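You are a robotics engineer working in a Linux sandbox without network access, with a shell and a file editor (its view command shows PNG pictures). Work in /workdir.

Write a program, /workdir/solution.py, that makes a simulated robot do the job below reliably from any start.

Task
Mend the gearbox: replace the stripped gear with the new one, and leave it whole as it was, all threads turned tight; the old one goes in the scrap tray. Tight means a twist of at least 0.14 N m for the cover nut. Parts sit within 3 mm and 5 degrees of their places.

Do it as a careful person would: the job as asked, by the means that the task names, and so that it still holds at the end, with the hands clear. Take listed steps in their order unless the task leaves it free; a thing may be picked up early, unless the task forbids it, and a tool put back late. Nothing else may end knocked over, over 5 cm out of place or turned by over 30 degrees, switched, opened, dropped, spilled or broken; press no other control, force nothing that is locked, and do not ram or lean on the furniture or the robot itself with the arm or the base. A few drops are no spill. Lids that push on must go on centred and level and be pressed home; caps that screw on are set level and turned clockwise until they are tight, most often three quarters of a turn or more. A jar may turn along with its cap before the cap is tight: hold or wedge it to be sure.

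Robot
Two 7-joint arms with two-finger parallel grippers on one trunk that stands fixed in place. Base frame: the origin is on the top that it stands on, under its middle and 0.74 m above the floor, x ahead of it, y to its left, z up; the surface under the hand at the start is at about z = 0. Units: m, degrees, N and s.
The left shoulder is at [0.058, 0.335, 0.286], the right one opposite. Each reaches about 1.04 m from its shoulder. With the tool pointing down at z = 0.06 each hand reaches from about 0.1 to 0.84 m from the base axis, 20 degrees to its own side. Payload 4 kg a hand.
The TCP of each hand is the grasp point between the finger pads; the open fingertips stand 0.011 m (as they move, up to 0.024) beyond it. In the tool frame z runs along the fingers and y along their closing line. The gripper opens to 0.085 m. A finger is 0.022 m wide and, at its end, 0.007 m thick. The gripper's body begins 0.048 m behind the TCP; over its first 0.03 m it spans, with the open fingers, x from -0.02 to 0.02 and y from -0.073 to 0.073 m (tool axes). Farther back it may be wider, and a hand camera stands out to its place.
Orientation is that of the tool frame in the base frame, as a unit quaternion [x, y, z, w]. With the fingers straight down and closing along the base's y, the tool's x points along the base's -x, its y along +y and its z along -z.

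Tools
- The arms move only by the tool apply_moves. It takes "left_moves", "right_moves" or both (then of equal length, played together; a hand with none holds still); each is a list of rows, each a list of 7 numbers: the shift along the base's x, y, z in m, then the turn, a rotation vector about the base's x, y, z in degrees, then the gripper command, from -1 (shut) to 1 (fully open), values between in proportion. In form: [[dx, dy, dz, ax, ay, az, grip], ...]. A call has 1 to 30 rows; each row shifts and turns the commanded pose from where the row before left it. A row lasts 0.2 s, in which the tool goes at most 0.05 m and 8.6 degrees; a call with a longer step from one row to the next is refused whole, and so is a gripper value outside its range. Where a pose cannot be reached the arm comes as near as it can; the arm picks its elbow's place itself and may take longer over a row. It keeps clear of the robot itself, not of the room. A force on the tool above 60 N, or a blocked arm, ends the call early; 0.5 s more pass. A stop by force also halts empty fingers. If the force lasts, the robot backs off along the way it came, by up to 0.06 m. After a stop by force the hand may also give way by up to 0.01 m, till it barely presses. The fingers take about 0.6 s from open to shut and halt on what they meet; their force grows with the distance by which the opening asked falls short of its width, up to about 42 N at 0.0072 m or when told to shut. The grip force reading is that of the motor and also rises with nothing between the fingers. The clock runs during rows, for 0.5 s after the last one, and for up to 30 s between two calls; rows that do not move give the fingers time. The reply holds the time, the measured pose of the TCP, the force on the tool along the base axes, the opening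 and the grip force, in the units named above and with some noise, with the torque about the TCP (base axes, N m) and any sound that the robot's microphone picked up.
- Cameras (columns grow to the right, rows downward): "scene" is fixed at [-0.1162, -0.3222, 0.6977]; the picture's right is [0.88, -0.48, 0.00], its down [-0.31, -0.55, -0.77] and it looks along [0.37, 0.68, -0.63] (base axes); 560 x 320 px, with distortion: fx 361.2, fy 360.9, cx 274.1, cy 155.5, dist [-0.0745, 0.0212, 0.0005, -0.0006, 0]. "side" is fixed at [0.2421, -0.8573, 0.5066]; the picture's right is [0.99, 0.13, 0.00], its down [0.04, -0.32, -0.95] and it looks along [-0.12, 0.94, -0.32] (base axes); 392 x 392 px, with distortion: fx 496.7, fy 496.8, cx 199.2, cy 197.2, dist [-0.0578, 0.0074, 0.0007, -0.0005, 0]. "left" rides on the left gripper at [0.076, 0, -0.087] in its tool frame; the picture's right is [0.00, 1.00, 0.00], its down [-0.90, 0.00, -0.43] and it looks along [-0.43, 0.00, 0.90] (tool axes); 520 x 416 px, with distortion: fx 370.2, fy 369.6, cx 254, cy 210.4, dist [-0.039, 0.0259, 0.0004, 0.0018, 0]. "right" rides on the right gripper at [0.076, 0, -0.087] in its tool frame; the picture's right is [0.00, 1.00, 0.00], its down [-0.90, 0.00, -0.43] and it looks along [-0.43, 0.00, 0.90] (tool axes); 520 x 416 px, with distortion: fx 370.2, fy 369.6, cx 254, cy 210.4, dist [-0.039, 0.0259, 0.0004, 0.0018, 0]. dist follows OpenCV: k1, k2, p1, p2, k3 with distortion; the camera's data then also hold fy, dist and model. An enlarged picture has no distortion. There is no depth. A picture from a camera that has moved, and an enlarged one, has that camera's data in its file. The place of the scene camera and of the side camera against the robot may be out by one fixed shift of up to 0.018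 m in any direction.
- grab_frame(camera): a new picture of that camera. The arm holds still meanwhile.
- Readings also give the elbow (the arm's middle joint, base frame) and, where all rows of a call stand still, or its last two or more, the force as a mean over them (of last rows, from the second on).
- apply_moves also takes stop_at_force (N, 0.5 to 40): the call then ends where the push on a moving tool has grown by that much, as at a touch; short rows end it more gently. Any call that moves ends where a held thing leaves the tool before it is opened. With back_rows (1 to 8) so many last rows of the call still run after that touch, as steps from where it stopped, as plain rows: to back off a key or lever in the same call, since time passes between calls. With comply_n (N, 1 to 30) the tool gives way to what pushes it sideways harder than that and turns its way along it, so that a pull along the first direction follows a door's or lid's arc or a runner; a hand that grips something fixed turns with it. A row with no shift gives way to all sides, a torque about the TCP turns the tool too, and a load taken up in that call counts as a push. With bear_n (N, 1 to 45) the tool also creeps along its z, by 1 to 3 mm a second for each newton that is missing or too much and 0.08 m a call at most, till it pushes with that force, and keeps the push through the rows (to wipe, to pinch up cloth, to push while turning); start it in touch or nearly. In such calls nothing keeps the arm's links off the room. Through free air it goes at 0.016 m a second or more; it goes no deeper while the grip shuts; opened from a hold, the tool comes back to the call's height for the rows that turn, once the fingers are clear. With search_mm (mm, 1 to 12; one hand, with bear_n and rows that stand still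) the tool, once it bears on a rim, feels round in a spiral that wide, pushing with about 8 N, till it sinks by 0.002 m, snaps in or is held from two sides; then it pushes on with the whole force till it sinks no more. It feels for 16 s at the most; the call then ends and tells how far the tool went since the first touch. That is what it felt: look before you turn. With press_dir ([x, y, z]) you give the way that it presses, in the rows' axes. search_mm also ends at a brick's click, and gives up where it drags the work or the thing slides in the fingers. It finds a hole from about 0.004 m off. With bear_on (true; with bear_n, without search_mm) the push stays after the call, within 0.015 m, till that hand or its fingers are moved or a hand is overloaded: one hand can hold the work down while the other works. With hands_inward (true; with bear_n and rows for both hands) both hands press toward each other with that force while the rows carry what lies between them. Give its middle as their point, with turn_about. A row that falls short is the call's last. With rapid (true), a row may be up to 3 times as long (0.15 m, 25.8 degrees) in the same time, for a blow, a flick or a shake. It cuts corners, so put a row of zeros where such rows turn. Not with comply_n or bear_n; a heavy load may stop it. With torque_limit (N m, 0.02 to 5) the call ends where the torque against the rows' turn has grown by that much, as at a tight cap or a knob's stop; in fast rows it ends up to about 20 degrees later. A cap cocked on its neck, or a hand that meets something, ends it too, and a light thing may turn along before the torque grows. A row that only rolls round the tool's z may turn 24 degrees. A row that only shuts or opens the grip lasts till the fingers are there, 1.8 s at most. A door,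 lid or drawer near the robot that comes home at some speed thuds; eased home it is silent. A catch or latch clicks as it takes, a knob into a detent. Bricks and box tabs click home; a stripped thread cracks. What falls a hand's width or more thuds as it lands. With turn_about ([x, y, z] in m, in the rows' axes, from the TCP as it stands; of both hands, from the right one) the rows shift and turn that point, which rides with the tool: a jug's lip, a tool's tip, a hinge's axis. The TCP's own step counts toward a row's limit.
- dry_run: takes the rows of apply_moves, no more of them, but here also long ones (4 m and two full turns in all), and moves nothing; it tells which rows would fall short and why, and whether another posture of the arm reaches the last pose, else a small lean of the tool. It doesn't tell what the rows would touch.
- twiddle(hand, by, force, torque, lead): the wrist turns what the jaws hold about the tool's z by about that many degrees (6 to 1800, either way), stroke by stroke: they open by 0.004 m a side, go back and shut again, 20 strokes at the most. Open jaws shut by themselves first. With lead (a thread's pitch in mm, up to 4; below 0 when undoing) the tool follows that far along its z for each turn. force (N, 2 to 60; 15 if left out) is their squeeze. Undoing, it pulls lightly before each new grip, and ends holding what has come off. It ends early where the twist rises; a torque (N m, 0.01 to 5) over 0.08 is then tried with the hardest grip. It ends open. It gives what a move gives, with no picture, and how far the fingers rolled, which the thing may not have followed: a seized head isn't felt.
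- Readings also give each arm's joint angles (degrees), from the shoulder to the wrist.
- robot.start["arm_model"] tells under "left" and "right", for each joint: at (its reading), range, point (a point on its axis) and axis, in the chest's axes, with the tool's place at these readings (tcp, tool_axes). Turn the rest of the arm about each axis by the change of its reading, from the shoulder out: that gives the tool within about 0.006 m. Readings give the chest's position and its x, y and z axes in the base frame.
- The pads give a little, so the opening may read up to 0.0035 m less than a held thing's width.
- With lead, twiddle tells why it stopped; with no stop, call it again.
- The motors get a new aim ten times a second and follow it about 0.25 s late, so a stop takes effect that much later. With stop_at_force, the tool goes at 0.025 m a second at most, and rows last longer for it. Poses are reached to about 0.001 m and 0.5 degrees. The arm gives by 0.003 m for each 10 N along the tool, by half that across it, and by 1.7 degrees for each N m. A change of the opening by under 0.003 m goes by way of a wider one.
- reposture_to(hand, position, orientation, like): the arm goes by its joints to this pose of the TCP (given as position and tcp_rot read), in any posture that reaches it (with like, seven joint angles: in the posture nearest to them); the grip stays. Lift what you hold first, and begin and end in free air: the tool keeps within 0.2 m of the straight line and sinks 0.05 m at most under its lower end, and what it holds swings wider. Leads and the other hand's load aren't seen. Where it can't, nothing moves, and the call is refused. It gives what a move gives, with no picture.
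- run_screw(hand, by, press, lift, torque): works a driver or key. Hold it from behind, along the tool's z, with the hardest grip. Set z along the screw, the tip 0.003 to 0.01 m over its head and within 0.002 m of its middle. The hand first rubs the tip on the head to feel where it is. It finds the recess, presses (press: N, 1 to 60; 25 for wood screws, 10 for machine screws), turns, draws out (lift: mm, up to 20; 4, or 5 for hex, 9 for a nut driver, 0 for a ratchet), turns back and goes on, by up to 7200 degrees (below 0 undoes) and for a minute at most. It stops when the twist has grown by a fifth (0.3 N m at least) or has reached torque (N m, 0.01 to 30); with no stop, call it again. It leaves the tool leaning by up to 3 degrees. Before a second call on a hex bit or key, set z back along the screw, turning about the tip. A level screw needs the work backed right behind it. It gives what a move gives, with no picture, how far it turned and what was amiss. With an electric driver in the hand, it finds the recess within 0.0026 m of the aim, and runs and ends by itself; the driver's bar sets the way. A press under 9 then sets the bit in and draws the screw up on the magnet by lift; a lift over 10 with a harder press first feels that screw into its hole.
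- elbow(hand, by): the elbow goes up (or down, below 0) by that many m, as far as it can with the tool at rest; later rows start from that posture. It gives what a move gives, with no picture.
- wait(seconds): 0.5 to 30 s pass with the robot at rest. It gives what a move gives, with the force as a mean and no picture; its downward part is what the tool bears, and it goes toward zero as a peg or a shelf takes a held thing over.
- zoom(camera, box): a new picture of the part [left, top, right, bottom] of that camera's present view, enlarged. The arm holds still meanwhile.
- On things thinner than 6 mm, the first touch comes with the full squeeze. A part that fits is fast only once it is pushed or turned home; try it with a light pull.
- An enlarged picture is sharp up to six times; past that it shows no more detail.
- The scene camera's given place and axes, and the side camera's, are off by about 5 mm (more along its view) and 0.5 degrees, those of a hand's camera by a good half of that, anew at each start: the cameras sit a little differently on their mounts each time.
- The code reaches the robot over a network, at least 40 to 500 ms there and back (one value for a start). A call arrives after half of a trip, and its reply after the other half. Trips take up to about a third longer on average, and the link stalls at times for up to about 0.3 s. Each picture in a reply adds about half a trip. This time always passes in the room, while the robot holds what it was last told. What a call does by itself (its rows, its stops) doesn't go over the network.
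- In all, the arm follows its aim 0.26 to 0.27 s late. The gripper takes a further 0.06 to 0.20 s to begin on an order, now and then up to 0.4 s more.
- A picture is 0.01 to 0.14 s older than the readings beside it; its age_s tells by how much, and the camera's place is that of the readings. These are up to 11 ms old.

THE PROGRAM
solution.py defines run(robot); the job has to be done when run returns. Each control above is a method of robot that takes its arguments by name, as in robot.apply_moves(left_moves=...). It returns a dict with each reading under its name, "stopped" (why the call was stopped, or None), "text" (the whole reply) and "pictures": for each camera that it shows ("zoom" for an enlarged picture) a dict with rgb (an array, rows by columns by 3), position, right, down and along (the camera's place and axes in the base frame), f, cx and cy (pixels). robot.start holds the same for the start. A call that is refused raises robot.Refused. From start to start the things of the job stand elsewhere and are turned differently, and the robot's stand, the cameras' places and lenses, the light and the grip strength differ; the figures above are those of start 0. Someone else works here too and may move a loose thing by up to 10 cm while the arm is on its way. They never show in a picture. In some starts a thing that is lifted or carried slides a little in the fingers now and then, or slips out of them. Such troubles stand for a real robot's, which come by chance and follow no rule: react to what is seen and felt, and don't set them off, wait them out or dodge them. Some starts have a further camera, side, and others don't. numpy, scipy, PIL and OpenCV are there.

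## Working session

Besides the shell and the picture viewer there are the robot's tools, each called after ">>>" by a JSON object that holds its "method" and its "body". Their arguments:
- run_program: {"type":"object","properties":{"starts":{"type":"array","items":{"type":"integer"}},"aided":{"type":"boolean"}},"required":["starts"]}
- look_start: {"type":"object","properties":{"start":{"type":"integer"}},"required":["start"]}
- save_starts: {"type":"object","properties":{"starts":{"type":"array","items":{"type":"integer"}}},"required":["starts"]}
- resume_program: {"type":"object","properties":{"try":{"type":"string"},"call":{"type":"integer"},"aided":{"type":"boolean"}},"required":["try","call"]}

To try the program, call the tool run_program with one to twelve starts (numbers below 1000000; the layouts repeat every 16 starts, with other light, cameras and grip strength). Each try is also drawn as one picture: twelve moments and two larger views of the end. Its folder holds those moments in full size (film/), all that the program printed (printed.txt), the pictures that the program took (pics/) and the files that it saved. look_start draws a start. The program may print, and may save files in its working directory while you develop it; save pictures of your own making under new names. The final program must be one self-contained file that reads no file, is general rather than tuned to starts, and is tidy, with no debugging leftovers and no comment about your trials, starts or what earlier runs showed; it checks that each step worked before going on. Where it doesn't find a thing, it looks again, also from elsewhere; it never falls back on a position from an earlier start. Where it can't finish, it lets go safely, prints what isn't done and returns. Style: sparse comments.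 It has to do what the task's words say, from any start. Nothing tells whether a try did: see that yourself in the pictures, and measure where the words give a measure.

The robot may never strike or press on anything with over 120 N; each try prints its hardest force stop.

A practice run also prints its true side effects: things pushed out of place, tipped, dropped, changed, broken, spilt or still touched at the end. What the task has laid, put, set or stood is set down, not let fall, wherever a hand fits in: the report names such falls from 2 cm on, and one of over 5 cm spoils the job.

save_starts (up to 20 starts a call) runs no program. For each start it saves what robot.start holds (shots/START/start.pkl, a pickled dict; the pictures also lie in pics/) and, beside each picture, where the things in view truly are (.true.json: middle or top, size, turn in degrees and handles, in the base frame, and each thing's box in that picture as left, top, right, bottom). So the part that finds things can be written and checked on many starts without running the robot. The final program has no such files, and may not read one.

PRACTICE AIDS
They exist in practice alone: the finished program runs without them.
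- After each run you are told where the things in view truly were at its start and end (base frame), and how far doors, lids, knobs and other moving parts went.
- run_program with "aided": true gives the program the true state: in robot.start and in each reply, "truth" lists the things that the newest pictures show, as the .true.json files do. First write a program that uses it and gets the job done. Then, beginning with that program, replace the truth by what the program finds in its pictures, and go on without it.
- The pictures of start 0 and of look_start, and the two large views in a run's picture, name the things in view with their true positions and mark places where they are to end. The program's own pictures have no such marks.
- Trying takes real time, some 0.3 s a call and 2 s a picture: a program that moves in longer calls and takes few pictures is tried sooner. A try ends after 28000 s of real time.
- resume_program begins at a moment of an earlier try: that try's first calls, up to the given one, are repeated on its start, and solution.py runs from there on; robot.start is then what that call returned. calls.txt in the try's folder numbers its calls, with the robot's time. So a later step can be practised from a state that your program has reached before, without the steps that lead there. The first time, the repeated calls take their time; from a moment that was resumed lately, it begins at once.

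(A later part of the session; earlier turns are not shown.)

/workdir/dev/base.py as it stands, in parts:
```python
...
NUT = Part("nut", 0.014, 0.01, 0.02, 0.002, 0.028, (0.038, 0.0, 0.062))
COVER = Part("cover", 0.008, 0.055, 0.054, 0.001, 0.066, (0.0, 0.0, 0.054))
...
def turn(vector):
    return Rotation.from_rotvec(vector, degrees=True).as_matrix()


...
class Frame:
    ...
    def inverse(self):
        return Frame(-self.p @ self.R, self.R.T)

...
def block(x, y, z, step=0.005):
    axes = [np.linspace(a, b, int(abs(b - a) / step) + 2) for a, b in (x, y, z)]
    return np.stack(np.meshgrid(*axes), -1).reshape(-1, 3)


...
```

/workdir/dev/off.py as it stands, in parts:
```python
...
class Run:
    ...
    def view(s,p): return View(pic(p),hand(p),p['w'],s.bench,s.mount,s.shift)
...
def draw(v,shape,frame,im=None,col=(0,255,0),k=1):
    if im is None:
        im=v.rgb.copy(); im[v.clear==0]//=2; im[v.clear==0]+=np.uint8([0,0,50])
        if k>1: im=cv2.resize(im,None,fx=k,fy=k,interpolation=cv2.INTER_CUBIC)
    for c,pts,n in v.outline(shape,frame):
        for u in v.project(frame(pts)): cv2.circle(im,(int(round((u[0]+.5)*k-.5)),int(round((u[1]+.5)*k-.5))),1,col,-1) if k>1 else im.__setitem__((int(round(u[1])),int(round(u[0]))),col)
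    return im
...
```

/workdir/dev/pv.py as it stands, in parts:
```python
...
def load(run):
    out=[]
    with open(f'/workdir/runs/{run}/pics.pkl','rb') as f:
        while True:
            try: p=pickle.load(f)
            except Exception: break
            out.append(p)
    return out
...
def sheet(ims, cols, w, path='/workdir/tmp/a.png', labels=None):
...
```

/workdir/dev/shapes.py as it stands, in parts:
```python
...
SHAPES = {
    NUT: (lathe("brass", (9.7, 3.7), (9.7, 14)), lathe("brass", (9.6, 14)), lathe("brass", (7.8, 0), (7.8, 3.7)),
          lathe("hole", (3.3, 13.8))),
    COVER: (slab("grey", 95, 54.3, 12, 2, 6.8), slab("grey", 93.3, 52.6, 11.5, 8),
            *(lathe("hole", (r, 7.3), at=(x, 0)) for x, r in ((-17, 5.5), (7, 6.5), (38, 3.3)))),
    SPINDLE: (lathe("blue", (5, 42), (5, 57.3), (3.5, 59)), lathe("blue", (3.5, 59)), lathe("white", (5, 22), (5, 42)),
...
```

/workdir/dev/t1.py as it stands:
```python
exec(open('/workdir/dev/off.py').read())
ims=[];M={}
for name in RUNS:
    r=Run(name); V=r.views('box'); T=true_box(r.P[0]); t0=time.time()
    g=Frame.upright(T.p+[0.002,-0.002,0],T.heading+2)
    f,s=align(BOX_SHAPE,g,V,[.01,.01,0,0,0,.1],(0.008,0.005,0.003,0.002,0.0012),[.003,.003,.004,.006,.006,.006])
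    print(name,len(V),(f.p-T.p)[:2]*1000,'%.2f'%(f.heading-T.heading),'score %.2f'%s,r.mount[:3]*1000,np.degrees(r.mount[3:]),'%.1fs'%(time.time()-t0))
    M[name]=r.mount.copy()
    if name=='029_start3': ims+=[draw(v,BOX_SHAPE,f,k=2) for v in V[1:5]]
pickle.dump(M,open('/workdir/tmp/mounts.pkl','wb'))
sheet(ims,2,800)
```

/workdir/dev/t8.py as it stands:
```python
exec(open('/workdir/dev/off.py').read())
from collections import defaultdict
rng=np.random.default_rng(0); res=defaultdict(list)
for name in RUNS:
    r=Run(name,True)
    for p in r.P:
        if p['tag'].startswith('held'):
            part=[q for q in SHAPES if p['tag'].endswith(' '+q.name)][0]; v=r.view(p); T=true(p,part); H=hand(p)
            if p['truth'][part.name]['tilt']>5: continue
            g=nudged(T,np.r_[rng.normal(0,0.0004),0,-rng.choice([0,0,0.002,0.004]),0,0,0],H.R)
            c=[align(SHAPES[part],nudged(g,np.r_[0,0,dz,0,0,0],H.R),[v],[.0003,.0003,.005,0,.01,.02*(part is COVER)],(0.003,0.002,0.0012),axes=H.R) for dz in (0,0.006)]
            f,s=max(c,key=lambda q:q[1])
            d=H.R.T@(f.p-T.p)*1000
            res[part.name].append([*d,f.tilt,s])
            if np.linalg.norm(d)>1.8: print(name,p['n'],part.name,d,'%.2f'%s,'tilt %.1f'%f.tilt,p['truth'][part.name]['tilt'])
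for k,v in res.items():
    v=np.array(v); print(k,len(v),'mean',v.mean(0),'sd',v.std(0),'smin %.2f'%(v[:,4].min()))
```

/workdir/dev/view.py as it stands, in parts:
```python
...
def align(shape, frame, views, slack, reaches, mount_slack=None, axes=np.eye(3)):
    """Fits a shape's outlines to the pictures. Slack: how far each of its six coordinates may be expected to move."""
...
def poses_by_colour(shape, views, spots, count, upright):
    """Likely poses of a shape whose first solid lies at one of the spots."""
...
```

View /workdir/tmp/a.png

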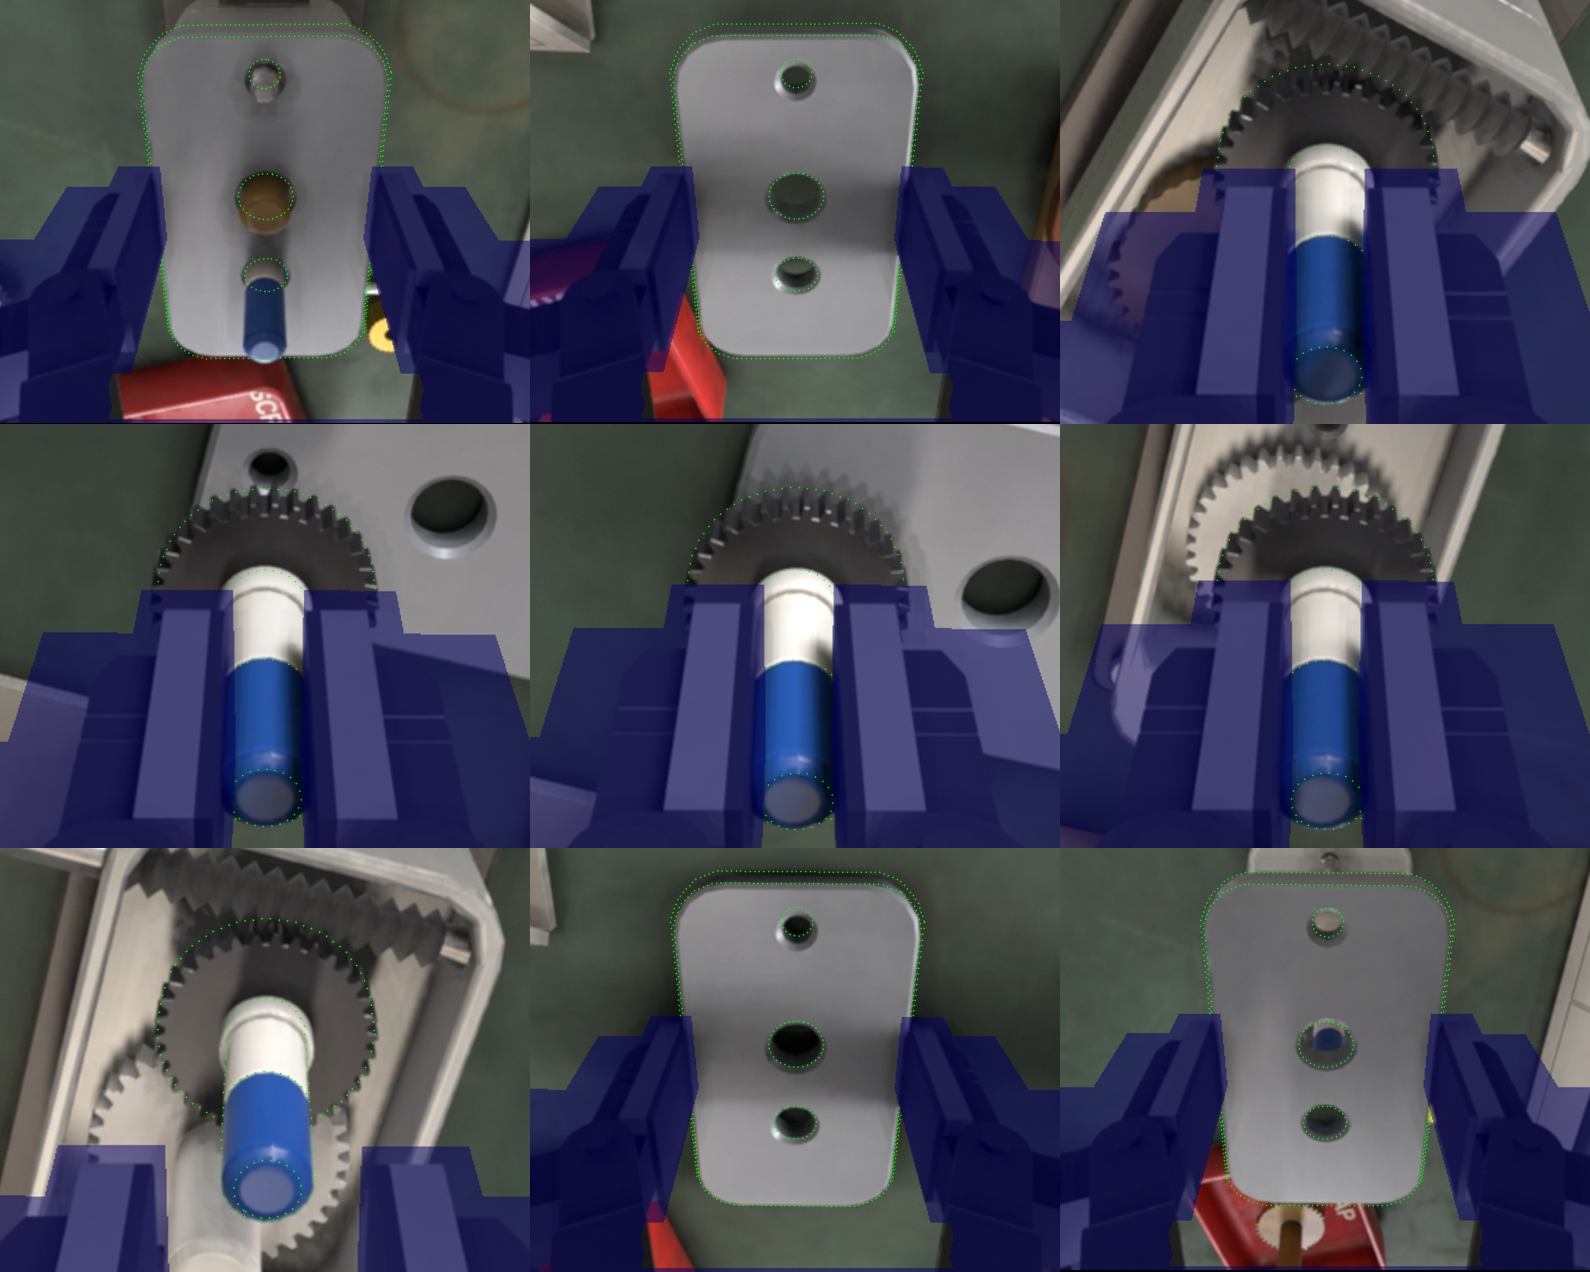

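```bash
cd /workdir; sed -i 's/slab("grey", 95, 54.3, 12, 2, 6.8), slab("grey", 93.3, 52.6, 11.5, 8)/slab("grey", 94.5, 53.8, 12, 2, 6.8), slab("grey", 92.8, 52.2, 11.5, 8)/' dev/shapes.py
cat >> dev/off.py <<'E'
DROPS=[f'030_start{s}' for s in (0,3,7,10,13,14,15)]
E
sed -i 's/^for name in RUNS:/for name in RUNS+DROPS:/; /sheet(ims/d' dev/t1.py; python3 dev/t1.py | awk '{printf "%s ", $0; print ""}' | cut -c1-100 | tail -20
cat > dev/t9.py <<'E'
exec(open('/workdir/dev/off.py').read())
ims=[]
FREE=[.01,.01,.01,.3,.3,.3]
for name in DROPS:
    r=Run(name,True); out=name[4:]
    for part in SHAPES:
        Q=[p for p in r.P if p['tag']=='near '+part.name]
        if not Q: continue
        V=[r.view(p) for p in Q]; x=Q[-1]['truth'][part.name]; c=np.array(x['centre']); shape=SHAPES[part]; t0=time.time()
        spots=block((c[0]-.04,c[0]+.04),(c[1]-.04,c[1]+.04),(0.004,0.08),0.004)
        res=[]
        for f,col in poses_by_colour(shape,V,spots,2,False):
            a=Frame(shape[0].corners.mean(0))
            for flip in ([0,0,0],[180,0,0],[0,0,180],[0,180,0])[:4 if part is COVER else 2 if part is NUT else 1]:
                g,s=align(shape,f*a*Frame(R=turn(flip))*a.inverse(),V,np.array(FREE),(0.008,0.005,0.003,0.002,0.0012)); res.append((s,col,g))
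        res.sort(key=lambda q:-q[0]*q[1])
        if not res: print(name,part.name,'NONE'); continue
        s,col,g=res[0]
        print(name[4:],part.name[:5],len(V),'err',(g([0,0,part.height/2])-c)*1000,'tilt %.0f/%.0f'%(g.tilt,x['tilt']),'s %.2f col %.2f'%(s,col),'next',['%.2f t%.0f'%(q[0],q[2].tilt) for q in res[1:3]],'%.1fs'%(time.time()-t0))
        ims.append(draw(V[0],shape,g))
sheet(ims,7,228)
E
python3 dev/t9.py
```

```text
020_start1 4 [ 0.53 -0.01] 0.49 score 0.63 [-1.79  0.55  2.77] [ 0.29  0.25 -0.15] 0.8s 
029_start0 5 [-0.26 -0.18] -0.26 score 0.64 [-1.81  0.76  0.01] [ 0.29 -0.16 -0.11] 1.0s 
029_start2 5 [-0.18 -0.15] -0.19 score 0.64 [3.21 2.39 3.59] [0.11 0.07 0.04] 1.1s 
029_start3 5 [-0.16 -0.39] -0.28 score 0.66 [-0.64  0.94 -0.77] [0.29 0.16 0.08] 1.1s 
029_start4 5 [-0.17  0.06] -0.16 score 0.64 [0.44 0.61 3.85] [ 0.14 -0.06  0.16] 1.1s 
029_start5 5 [-0.27 -0.09] 0.06 score 0.67 [1.51 4.83 7.26] [-0.1 -0.1  0.1] 1.1s 
029_start6 5 [-0.23 -0.04] -0.19 score 0.63 [-0.39 -0.69  9.41] [ 0.2  -0.09  0.33] 1.1s 
029_start7 5 [-0.07 -0.83] 0.16 score 0.66 [-1.23 -2.83 -3.06] [0.08 0.41 0.07] 1.0s 
029_start8 5 [ 0.05 -0.07] 0.10 score 0.64 [-0.75 -1.34  2.22] [0.01 0.08 0.21] 1.0s 
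029_start9 5 [0.08 0.09] -0.13 score 0.63 [-0.36  0.79 -1.74] [-0.13 -0.07 -0.09] 1.0s 
029_start10 5 [-0.17  0.07] -0.26 score 0.67 [1.56 1.38 6.02] [0.05 0.08 0.38] 1.1s 
029_start11 5 [ 0.1  -0.24] -0.14 score 0.65 [0.01 0.72 9.12] [-0.13 -0.05  0.21] 1.1s 
029_start12 5 [ 0.08 -0.19] 0.10 score 0.63 [-2.53 -1.86  6.12] [ 0.09 -0.23 -0.18] 1.0s 
030_start0 5 [-0.3  -0.06] -0.32 score 0.63 [-2.06  0.41  0.05] [ 0.21 -0.13 -0.06] 1.1s 
030_start3 5 [-0.46 -0.2 ] -0.25 score 0.66 [-1.05  1.   -0.4 ] [0.25 0.27 0.08] 1.1s 
030_start7 5 [-0.22 -0.56] -0.12 score 0.65 [-0.83 -2.05 -3.22] [0.35 0.3  0.32] 1.0s 
030_start10 5 [-0.15  0.08] -0.02 score 0.67 [1.66 1.58 5.96] [0.15 0.05 0.15] 1.0s 
030_start13 5 [-0.1 -0.2] 0.04 score 0.64 [-1.82  2.01  0.65] [-0.25 -0.19  0.25] 1.1s 
030_start14 5 [-0.    0.08] -0.18 score 0.63 [ 1.46 -1.02  4.75] [ 0.18 -0.03  0.17] 1.0s 
030_start15 5 [ 0.04 -0.07] -0.17 score 0.65 [-0.31  0.64  4.72] [ 0.15 -0.31  0.08] 1.0s 
start0 nut 4 err [0.1  0.23 0.44] tilt 2/0 s 0.81 col 0.61 next ['0.81 t2', '0.66 t171'] 1.3s
start0 cover 3 err [-0.77 -0.01  3.68] tilt 175/0 s 0.72 col 0.65 next ['0.72 t175', '0.72 t175'] 2.7s
start0 spind 4 err [-0.67  0.13  0.1 ] tilt 104/104 s 0.69 col 0.44 next ['0.18 t14'] 1.6s
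start0 strip 4 err [-0.07  0.36  1.29] tilt 113/112 s 0.70 col 0.70 next ['0.70 t113'] 1.0s
start3 nut 4 err [-0.23  0.39  0.64] tilt 1/0 s 0.81 col 0.61 next ['0.81 t1', '0.66 t172'] 1.2s
start3 cover 4 err [-0.28  0.32  1.18] tilt 168/13 s 0.75 col 0.70 next ['0.75 t168', '0.75 t168'] 3.5s
start3 spind 4 err [-0.61  0.03  0.15] tilt 103/104 s 0.68 col 0.45 next ['0.25 t37'] 1.6s
start3 strip 4 err [ 0.11 -0.01  1.27] tilt 113/112 s 0.72 col 0.71 next ['0.72 t113'] 0.9s
start3 new g 4 err [ -5.3  -19.45  -7.19] tilt 29/37 s 0.24 col 0.39 next ['0.25 t20'] 1.0s
start7 nut 4 err [-0.3  -1.07 -0.63] tilt 91/90 s 0.60 col 0.61 next ['0.59 t62', '0.59 t112'] 1.3s
start7 cover 4 err [-0.29 -0.34  3.27] tilt 174/0 s 0.72 col 0.70 next ['0.72 t174', '0.72 t174'] 3.9s
start10 nut 4 err [ 0.09 -0.24  0.46] tilt 90/90 s 0.75 col 0.61 next ['0.56 t61', '0.56 t103'] 1.3s
start10 cover 4 err [-0.77 -0.2   1.52] tilt 178/0 s 0.74 col 0.71 next ['0.74 t178', '0.74 t177'] 3.9s
start10 spind 4 err [-0.71 -0.11 -0.3 ] tilt 102/104 s 0.70 col 0.51 next ['0.29 t18'] 1.8s
start10 strip 4 err [-0.4  -0.02  1.15] tilt 114/112 s 0.74 col 0.72 next ['0.75 t113'] 1.0s
start10 new g 4 err [-0.34  0.05 -0.1 ] tilt 38/37 s 0.60 col 0.54 next ['0.60 t38'] 1.1s
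start13 nut 4 err [-0.17  0.2   0.56] tilt 92/90 s 0.75 col 0.58 next ['0.75 t92', '0.56 t77'] 1.3s
start13 cover 3 err [-0.66  0.1   3.23] tilt 175/0 s 0.70 col 0.67 next ['0.70 t175', '0.65 t2'] 2.8s
start13 spind 4 err [-0.77 -0.65  0.38] tilt 104/104 s 0.67 col 0.49 next ['0.38 t92'] 1.7s
start13 strip 4 err [0.76 0.04 0.72] tilt 113/112 s 0.65 col 0.69 next ['0.65 t113'] 1.0s
start14 nut 4 err [-0.1  -0.07  0.63] tilt 2/0 s 0.81 col 0.60 next ['0.81 t1', '0.66 t172'] 1.3s
start14 cover 4 err [0.27 0.39 1.53] tilt 166/13 s 0.77 col 0.68 next ['0.77 t166', '0.77 t166'] 4.0s
start14 spind 4 err [-0.89  0.43  0.85] tilt 90/91 s 0.70 col 0.49 next ['0.19 t34'] 1.8s
start14 strip 3 err [-0.32 -0.04  0.49] tilt 35/37 s 0.70 col 0.68 next ['0.54 t58'] 0.9s
start14 new g 4 err [-0.17  0.56  1.29] tilt 112/112 s 0.64 col 0.56 next ['0.65 t112'] 1.0s
start15 nut 4 err [0.17 0.55 0.48] tilt 2/0 s 0.80 col 0.61 next ['0.80 t2', '0.66 t171'] 1.3s
start15 cover 4 err [-0.12  0.19  1.31] tilt 170/9 s 0.78 col 0.66 next ['0.78 t170', '0.78 t170'] 3.7s
start15 spind 4 err [ 0.14  0.2  -0.16] tilt 103/104 s 0.66 col 0.47 next ['0.16 t30'] 1.6s
start15 strip 4 err [0.18 0.2  1.14] tilt 113/112 s 0.71 col 0.69 next ['0.71 t113'] 0.9s
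start15 new g 4 err [0.04 0.07 1.63] tilt 114/112 s 0.68 col 0.54 next ['0.22 t108'] 0.9s
```

View /workdir/tmp/a.png

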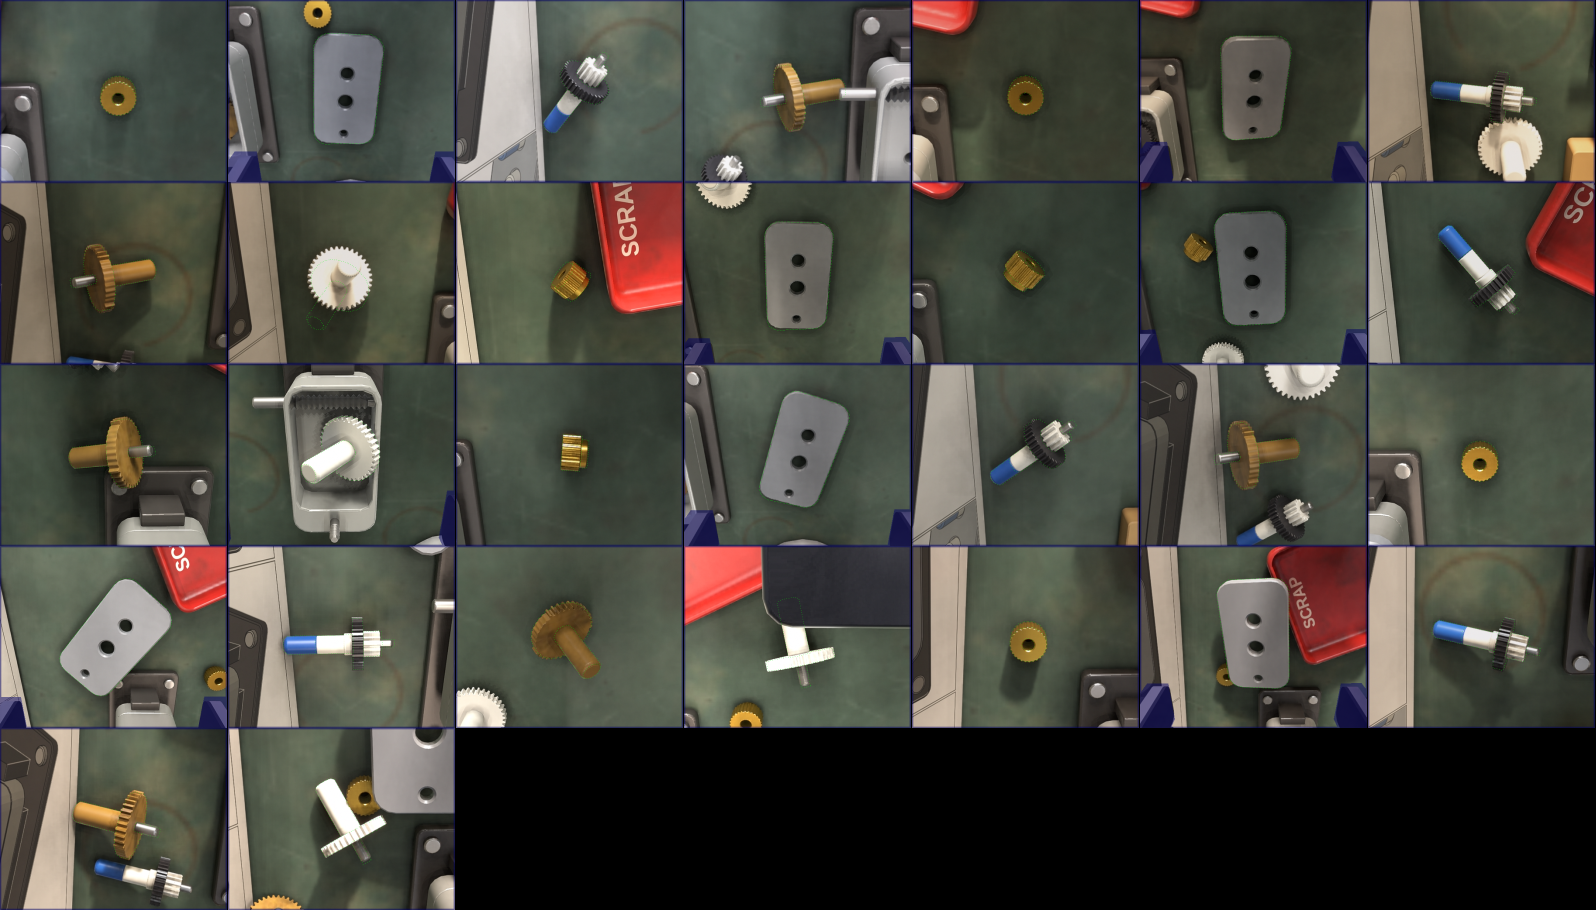

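```bash
cd /workdir; sed -i 's/slab("grey", 94.5, 53.8, 12, 2, 6.8), slab("grey", 92.8, 52.2, 11.5, 8)/slab("grey", 96, 54.4, 12, 2, 6.8), slab("grey", 94.3, 52.7, 11.5, 8)/' dev/shapes.py
python3 dev/t1.py | sed 's/[][]/ /g' | awk '{x+=$3;y+=$4;xx+=$3*$3;yy+=$4*$4;s+=$7;mx+=$8;my+=$9;z+=$10;n++} END{print "xy",x/n,y/n,"rms",sqrt(xx/n),sqrt(yy/n),"score",s/n,"mount",mx/n,my/n,z/n}'; python3 dev/t7.py; python3 dev/t8.py | tail -5
```

```text
xy -0.1795 -0.2485 rms 0.251028 0.329401 score 0.6505 mount -0.7145 0.5105 0.747
029_start3 225 ('cover', 'bench') [1.38 0.74 0.  ] 0.72
029_start7 205 ('spindle', 'box') [ 1.36  0.68 -0.  ] 0.68
029_start9 200 ('spindle', 'box') [-2.23  9.25  0.01] 0.25
('nut', 'bench') 22 mean [-0.11  0.02  0.    0.83  0.12] sd [0.37 0.27 0.  ] smin 0.82 false max 0.18
('cover', 'box') 21 mean [-0.09 -0.22  0.07  0.6   0.24] sd [0.37 0.3  0.3 ] smin 0.52 false max 0.49
('cover', 'bench') 21 mean [ 0.07 -0.16 -0.15  0.7   0.23] sd [0.66 0.36 0.32] smin 0.62 false max 0.55
('spindle', 'box') 21 mean [-0.    0.46  0.    0.6   0.26] sd [0.74 2.   0.  ] smin 0.25 false max 0.32
('spindle', 'bench') 21 mean [0.17 0.04 0.   0.67 0.21] sd [0.49 0.35 0.  ] smin 0.61 false max 0.25
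('stripped gear', 'box') 11 mean [-0.01 -0.08  0.    0.65  0.22] sd [0.26 0.35 0.  ] smin 0.60 false max 0.30
('stripped gear', 'bench') 11 mean [-0.04  0.16  0.    0.67  0.29] sd [0.24 0.22 0.  ] smin 0.61 false max 0.34
('new gear', 'bench') 10 mean [-0.33  0.04  0.    0.6   0.15] sd [0.5  0.36 0.  ] smin 0.55 false max 0.22
('new gear', 'box') 10 mean [-0.69  0.11  0.    0.5   0.2 ] sd [0.38 0.17 0.  ] smin 0.33 false max 0.26
nut 43 mean [-0.07 -0.04  0.15  0.08  0.8 ] sd [0.41 0.2  0.87 0.06 0.02] smin 0.73
cover 42 mean [-0.11 -0.12  0.64  0.26  0.61] sd [0.34 0.33 0.33 0.2  0.07] smin 0.50
spindle 42 mean [ 0.18 -0.02  0.37  0.16  0.63] sd [0.45 0.13 0.92 0.07 0.05] smin 0.51
stripped gear 22 mean [-0.14  0.14  0.32  0.11  0.59] sd [0.5  0.21 0.86 0.07 0.09] smin 0.42
new gear 20 mean [ 0.21  0.06 -0.5   0.18  0.59] sd [0.54 0.21 0.47 0.09 0.08] smin 0.42
```

```bash
cd /workdir; python3 - <<'E'
import pickle,glob
for s in range(16):
    d=pickle.load(open(f'shots/{s}/start.pkl','rb')); print(s,d['right_position'],d['right_tcp_rot'],d['right_joint angles'][6],d['left_position'])
E
for f in runs/029_start{2,8}/log.txt runs/030_start0/log.txt; do echo $f; grep -n -B3 "new g\[" $f | cut -c1-150 | sed -n 5,12p; done
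sed -n '/== tighten/,$p' runs/029_start10/log.txt | grep -v dry | cut -c1-175 | tail -n +38 | head -36; ls runs/029_start10; cat runs/029_start10/printed.txt | tail -5
```

```text
0 [0.3737, 0.0426, 0.245] [-0.001, 1.0, 0.0, 0.0] 129.6 [0.4336, 0.6149, 0.2902]
1 [0.3732, 0.0474, 0.3059] [0.0, 1.0, 0.0, 0.0] 131.5 [0.389, 0.4925, 0.3072]
2 [0.3716, 0.0577, 0.2662] [-0.001, 1.0, 0.0, 0.002] 127.7 [0.4134, 0.5428, 0.3475]
3 [0.3762, 0.0039, 0.271] [0.0, 1.0, 0.0, 0.0] 133.4 [0.4046, 0.6134, 0.3169]
4 [0.3726, 0.0515, 0.2452] [-0.001, 1.0, 0.0, 0.001] 128.4 [0.3927, 0.4889, 0.3751]
5 [0.3752, 0.0283, 0.3401] [0.0, 1.0, 0.0, 0.0] 131.3 [0.3872, 0.4932, 0.36]
6 [0.3738, 0.0424, 0.3031] [0.0, 1.0, 0.0, 0.0] 130.1 [0.4025, 0.4833, 0.2978]
7 [0.3762, 0.0002, 0.2774] [0.0, 1.0, 0.0, 0.0] 133.8 [0.4352, 0.4512, 0.3658]
8 [0.3712, 0.0599, 0.3055] [0.0, 1.0, 0.0, 0.0] 128.8 [0.3653, 0.5095, 0.3656]
9 [0.3756, 0.0188, 0.3011] [-0.001, 1.0, 0.0, 0.0] 132.2 [0.4256, 0.4606, 0.2794]
10 [0.3761, 0.0079, 0.3419] [0.0, 1.0, 0.0, 0.0] 133.3 [0.4306, 0.5806, 0.3484]
11 [0.3705, 0.0655, 0.3354] [0.0, 1.0, 0.0, 0.0] 130.7 [0.4205, 0.5994, 0.3303]
12 [0.3762, 0.0004, 0.3522] [0.0, 1.0, 0.0, 0.0] 133.8 [0.3667, 0.4893, 0.375]
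13 [0.376, 0.0009, 0.3044] [0.0, 1.0, 0.0, 0.0] 132.7 [0.3634, 0.4814, 0.3296]
14 [0.3765, 0.0067, 0.3496] [0.0, 1.0, 0.001, 0.0] 134.4 [0.4348, 0.6141, 0.2928]
15 [0.3723, 0.0547, 0.3171] [0.0, 1.0, 0.001, 0.0] 130.3 [0.4236, 0.5916, 0.3351]
runs/029_start2/log.txt
150-135 dry ok
151:136 app7 t238.3 [158.2 197.0 103.0] y-90.3 l0.2 F[-0.8, 1.2, -1.2] M[0.03, -0.03, -0.01] w22.0 g0  new g[224, 262, 20] y64 t37 
152:137 app1 t239.2 [160.2 197.1 106.4] y-90.2 l0.3 F[-0.5, 0.6, 0.4] M[-0.01, 0.03, 0.0] w22.0 g0  new g[224, 264, 20] y63 t37 
153-138 pic wide stripped gear
154-139 pic look stripped gear
155:140 app7 t242.2 [160.9 197.4 73.5] y-90.2 l0.3 F[-0.5, -0.2, 0.2] M[-0.03, 0.0, -0.02] w22.0 g0 stop=4 new g[224, 269, 20] y62 t37 
156:141 app1 t243.2 [160.4 196.8 76.2] y-90.2 l0.3 F[-0.6, -0.1, 0.0] M[0.02, 0.04, 0.02] w22.0 g0  new g[223, 270, 20] y62 t37 
157:142 app1 t244.4 [160.0 197.1 76.4] y-90.2 l0.3 F[-0.4, 0.0, 0.3] M[0.02, 0.05, 0.01] w12.0 g21  new g[223, 271, 20] y62 t37 
runs/029_start8/log.txt
runs/030_start0/log.txt
250-243 dry ok
251:244 app13 t297.4 [262.0 418.3 82.9] y-255.8 l-15.1 F[-0.6, 0.1, 0.4] M[-0.01, 0.05, -0.04] w21.2 g0  new g[318, 443, 21] y-89 t37 
252:245 app1 t298.2 [262.1 417.2 84.5] y-255.8 l-15.1 F[-0.6, -0.7, 1.1] M[-0.04, -0.01, 0.0] w21.2 g0  new g[319, 443, 20] y-89 t37 
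253:246 app1 t298.9 [263.0 415.0 84.3] y-255.8 l-15.1 F[-0.2, 0.3, -0.3] M[0.02, 0.01, -0.01] w21.2 g0  new g[320, 444, 20] y-89 t37 
315 app1 t440.4 [160.6 228.0 89.8] y-93.0 l0.2 F[0.3, -0.5, 0.1] M[-0.01, 0.03, 0.0] w27.7 g0  
316 app1 t441.4 [160.0 227.9 89.9] y-92.9 l0.2 F[-1.7, 0.6, 0.4] M[0.02, 0.08, 0.02] w19.8 g22  
317 app8 t444.6 [159.9 227.2 89.3] y-285.1 l0.1 F[-0.2, -3.5, -0.4] M[-0.03, -0.03, 0.01] w19.8 g22 torq=0.08 nut[160, 228, 71] y-41 t0 
318 app11 t448.4 [161.0 229.1 86.3] y-92.4 l0.3 F[0.5, 0.7, 0.2] M[0.02, 0.0, 0.0] w27.9 g0  new g[161, 197, 47] y-64 t2 spind[163, 173, 57] y-89 t7 cover[162, 190, 58] y-86 t
319 app1 t449.2 [158.9 228.1 88.9] y-92.8 l0.2 F[-0.1, -0.3, -0.4] M[0.03, -0.01, 0.02] w27.9 g0  
320 app1 t449.9 [160.2 228.7 90.4] y-92.8 l0.2 F[-0.9, -0.1, -0.3] M[0.01, 0.05, -0.01] w27.9 g0  
321 app1 t450.9 [159.7 228.7 90.3] y-92.8 l0.4 F[-1.5, 1.7, 0.7] M[-0.03, -0.07, 0.0] w20.0 g22  
322 app8 t454.0 [159.5 226.6 89.6] y-284.7 l0.1 F[0.7, -1.4, 1.1] M[-0.07, -0.02, 0.04] w20.0 g22 torq=0.08 nut[160, 228, 70] y128 t0 
323 app10 t457.9 [160.4 228.6 85.8] y-92.9 l0.2 F[-0.1, -0.8, -0.2] M[0.02, 0.02, 0.0] w28.0 g0  new g[161, 197, 47] y-66 t2 spind[163, 172, 57] y-89 t6 cover[162, 190, 58] y-
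324 app1 t458.7 [160.3 228.3 88.3] y-93.1 l0.1 F[-0.2, -0.1, 0.1] M[0.01, -0.01, 0.03] w28.0 g0  
325 app1 t459.5 [160.1 228.0 88.7] y-93.1 l0.2 F[0.4, 0.4, -0.7] M[0.01, 0.01, 0.02] w28.0 g0  
326 app1 t460.7 [159.9 227.8 88.9] y-93.1 l0.2 F[-1.2, -0.3, 0.6] M[0.02, 0.06, 0.0] w20.1 g22  
327 app8 t463.9 [159.7 227.3 88.4] y-285.5 l0.3 F[0.0, -2.9, 0.9] M[-0.06, 0.0, -0.01] w20.1 g22 torq=0.08 nut[160, 228, 70] y-64 t0 
328 app11 t467.9 [160.9 227.9 85.7] y-92.4 l0.2 F[-0.2, -1.5, 2.8] M[-0.02, 0.06, -0.02] w28.1 g0  new g[161, 197, 47] y-67 t3 spind[163, 172, 57] y-89 t8 cover[162, 190, 58] 
329 app1 t468.7 [160.3 228.9 86.2] y-92.4 l0.2 F[0.4, 0.4, -0.6] M[0.03, 0.0, -0.01] w28.1 g0  new g[161, 197, 47] y-67 t2 spind[163, 173, 57] y-89 t7 
330 app1 t469.4 [160.3 228.4 89.2] y-92.5 l0.2 F[-0.4, 0.3, 0.1] M[-0.02, 0.02, -0.01] w28.1 g0  
331 app1 t470.6 [160.0 228.6 89.4] y-92.5 l0.2 F[-0.8, -0.7, 0.6] M[-0.02, 0.03, 0.02] w19.9 g22  
332 app24 t476.1 [159.8 226.7 88.9] y-284.7 l0.3 F[2.0, -3.6, 1.5] M[-0.04, -0.02, 0.02] w19.9 g22 torq=0.08 nut[160, 228, 69] y104 t0 
333 app10 t480.6 [160.0 229.0 85.7] y-92.4 l0.1 F[-0.2, -0.5, 3.2] M[-0.05, 0.05, 0.03] w28.0 g0  new g[161, 197, 47] y-67 t3 spind[163, 172, 57] y-89 t8 
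334 app1 t481.4 [159.7 227.9 86.0] y-92.9 l0.1 F[0.8, 0.5, -0.1] M[-0.01, -0.02, -0.01] w28.0 g0  new g[161, 197, 47] y-67 t2 spind[163, 173, 57] y-89 t7 
335 app1 t482.2 [159.6 228.0 88.8] y-92.9 l0.2 F[-0.1, 0.4, 0.0] M[-0.01, -0.01, 0.01] w28.0 g0  
336 app1 t483.4 [159.9 228.0 88.7] y-92.9 l0.2 F[-0.2, 0.8, 0.6] M[-0.04, -0.06, -0.02] w20.0 g22  
337 app24 t485.6 [161.1 228.3 88.7] y-148.7 l0.3 F[-0.2, -0.5, 0.2] M[0.02, -0.04, -0.09] w20.0 g22 torq=0.08 spind[163, 173, 57] y-89 t6 nut[160, 228, 69] y51 t0 stopped in r
338 app5 t487.8 [159.6 227.3 87.6] y-92.8 l0.3 F[-0.3, 0.4, -0.1] M[0.02, -0.03, -0.01] w27.9 g0  spind[163, 173, 57] y-89 t7 
339 app1 t488.6 [160.1 228.6 87.8] y-92.9 l0.2 F[0.4, -0.1, 0.2] M[-0.02, 0.02, -0.01] w27.9 g0  
340 app1 t489.6 [159.9 228.4 88.3] y-92.9 l0.2 F[-0.2, 0.1, -1.0] M[0.04, 0.05, -0.01] w19.9 g21  spind[163, 173, 57] y-89 t6 
341 app24 t490.4 [159.9 228.5 88.3] y-94.9 l0.2 F[-0.6, -0.3, 0.5] M[0.0, -0.07, -0.03] w19.9 g22 torq=0.08 nut[160, 228, 69] y56 t0 stopped in row 2 (right hand): the torque 
342 app3 t491.8 [160.0 228.3 88.3] y-93.2 l0.2 F[0.9, 0.2, -0.2] M[0.01, 0.0, 0.02] w27.7 g0  spind[163, 173, 57] y-89 t7 
343 app1 t493.0 [159.9 228.3 88.2] y-93.1 l0.2 F[0.0, -0.5, 0.0] M[0.02, -0.01, 0.01] w20.0 g22  spind[163, 173, 57] y-89 t6 
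344 app24 t494.0 [159.9 228.1 88.2] y-96.3 l0.2 F[-0.2, -1.0, 0.2] M[0.0, 0.03, -0.04] w20.0 g21 torq=0.08 stopped in row 2 (right hand): the torque grew by the amount asked; 
# == slip
345 app5 t496.1 [160.5 228.1 88.1] y-159.2 l0.3 F[-0.2, 0.0, 0.4] M[0.0, 0.01, 0.02] w28.0 g0  new g[161, 197, 47] y-68 t2 spind[163, 173, 57] y-89 t7 
346 app1 t497.1 [160.3 227.7 88.2] y-159.1 l0.3 F[0.9, -2.3, 1.5] M[-0.04, -0.05, 0.02] w19.8 g22  spind[163, 173, 57] y-89 t6 
347 app30 t506.9 [159.8 227.8 87.8] y-218.6 l0.2 F[-0.6, -2.2, 0.2] M[-0.01, -0.05, 0.14] w19.8 g22 torq=0.19 nut[160, 228, 69] y44 t0 
348 app5 t509.1 [159.4 228.0 88.8] y-159.4 l0.4 F[-0.4, 0.3, 0.0] M[0.0, -0.01, -0.03] w27.8 g0  new g[161, 197, 47] y-67 t2 
349 app1 t510.3 [159.9 227.5 88.6] y-159.4 l0.4 F[0.0, -1.0, 1.5] M[-0.07, -0.01, 0.0] w20.0 g22  
calls.txt
film
film.png
log.txt
pics
pics.pkl
printed.txt
solution.py
sim 586 s, real 901 s, 386 calls
```

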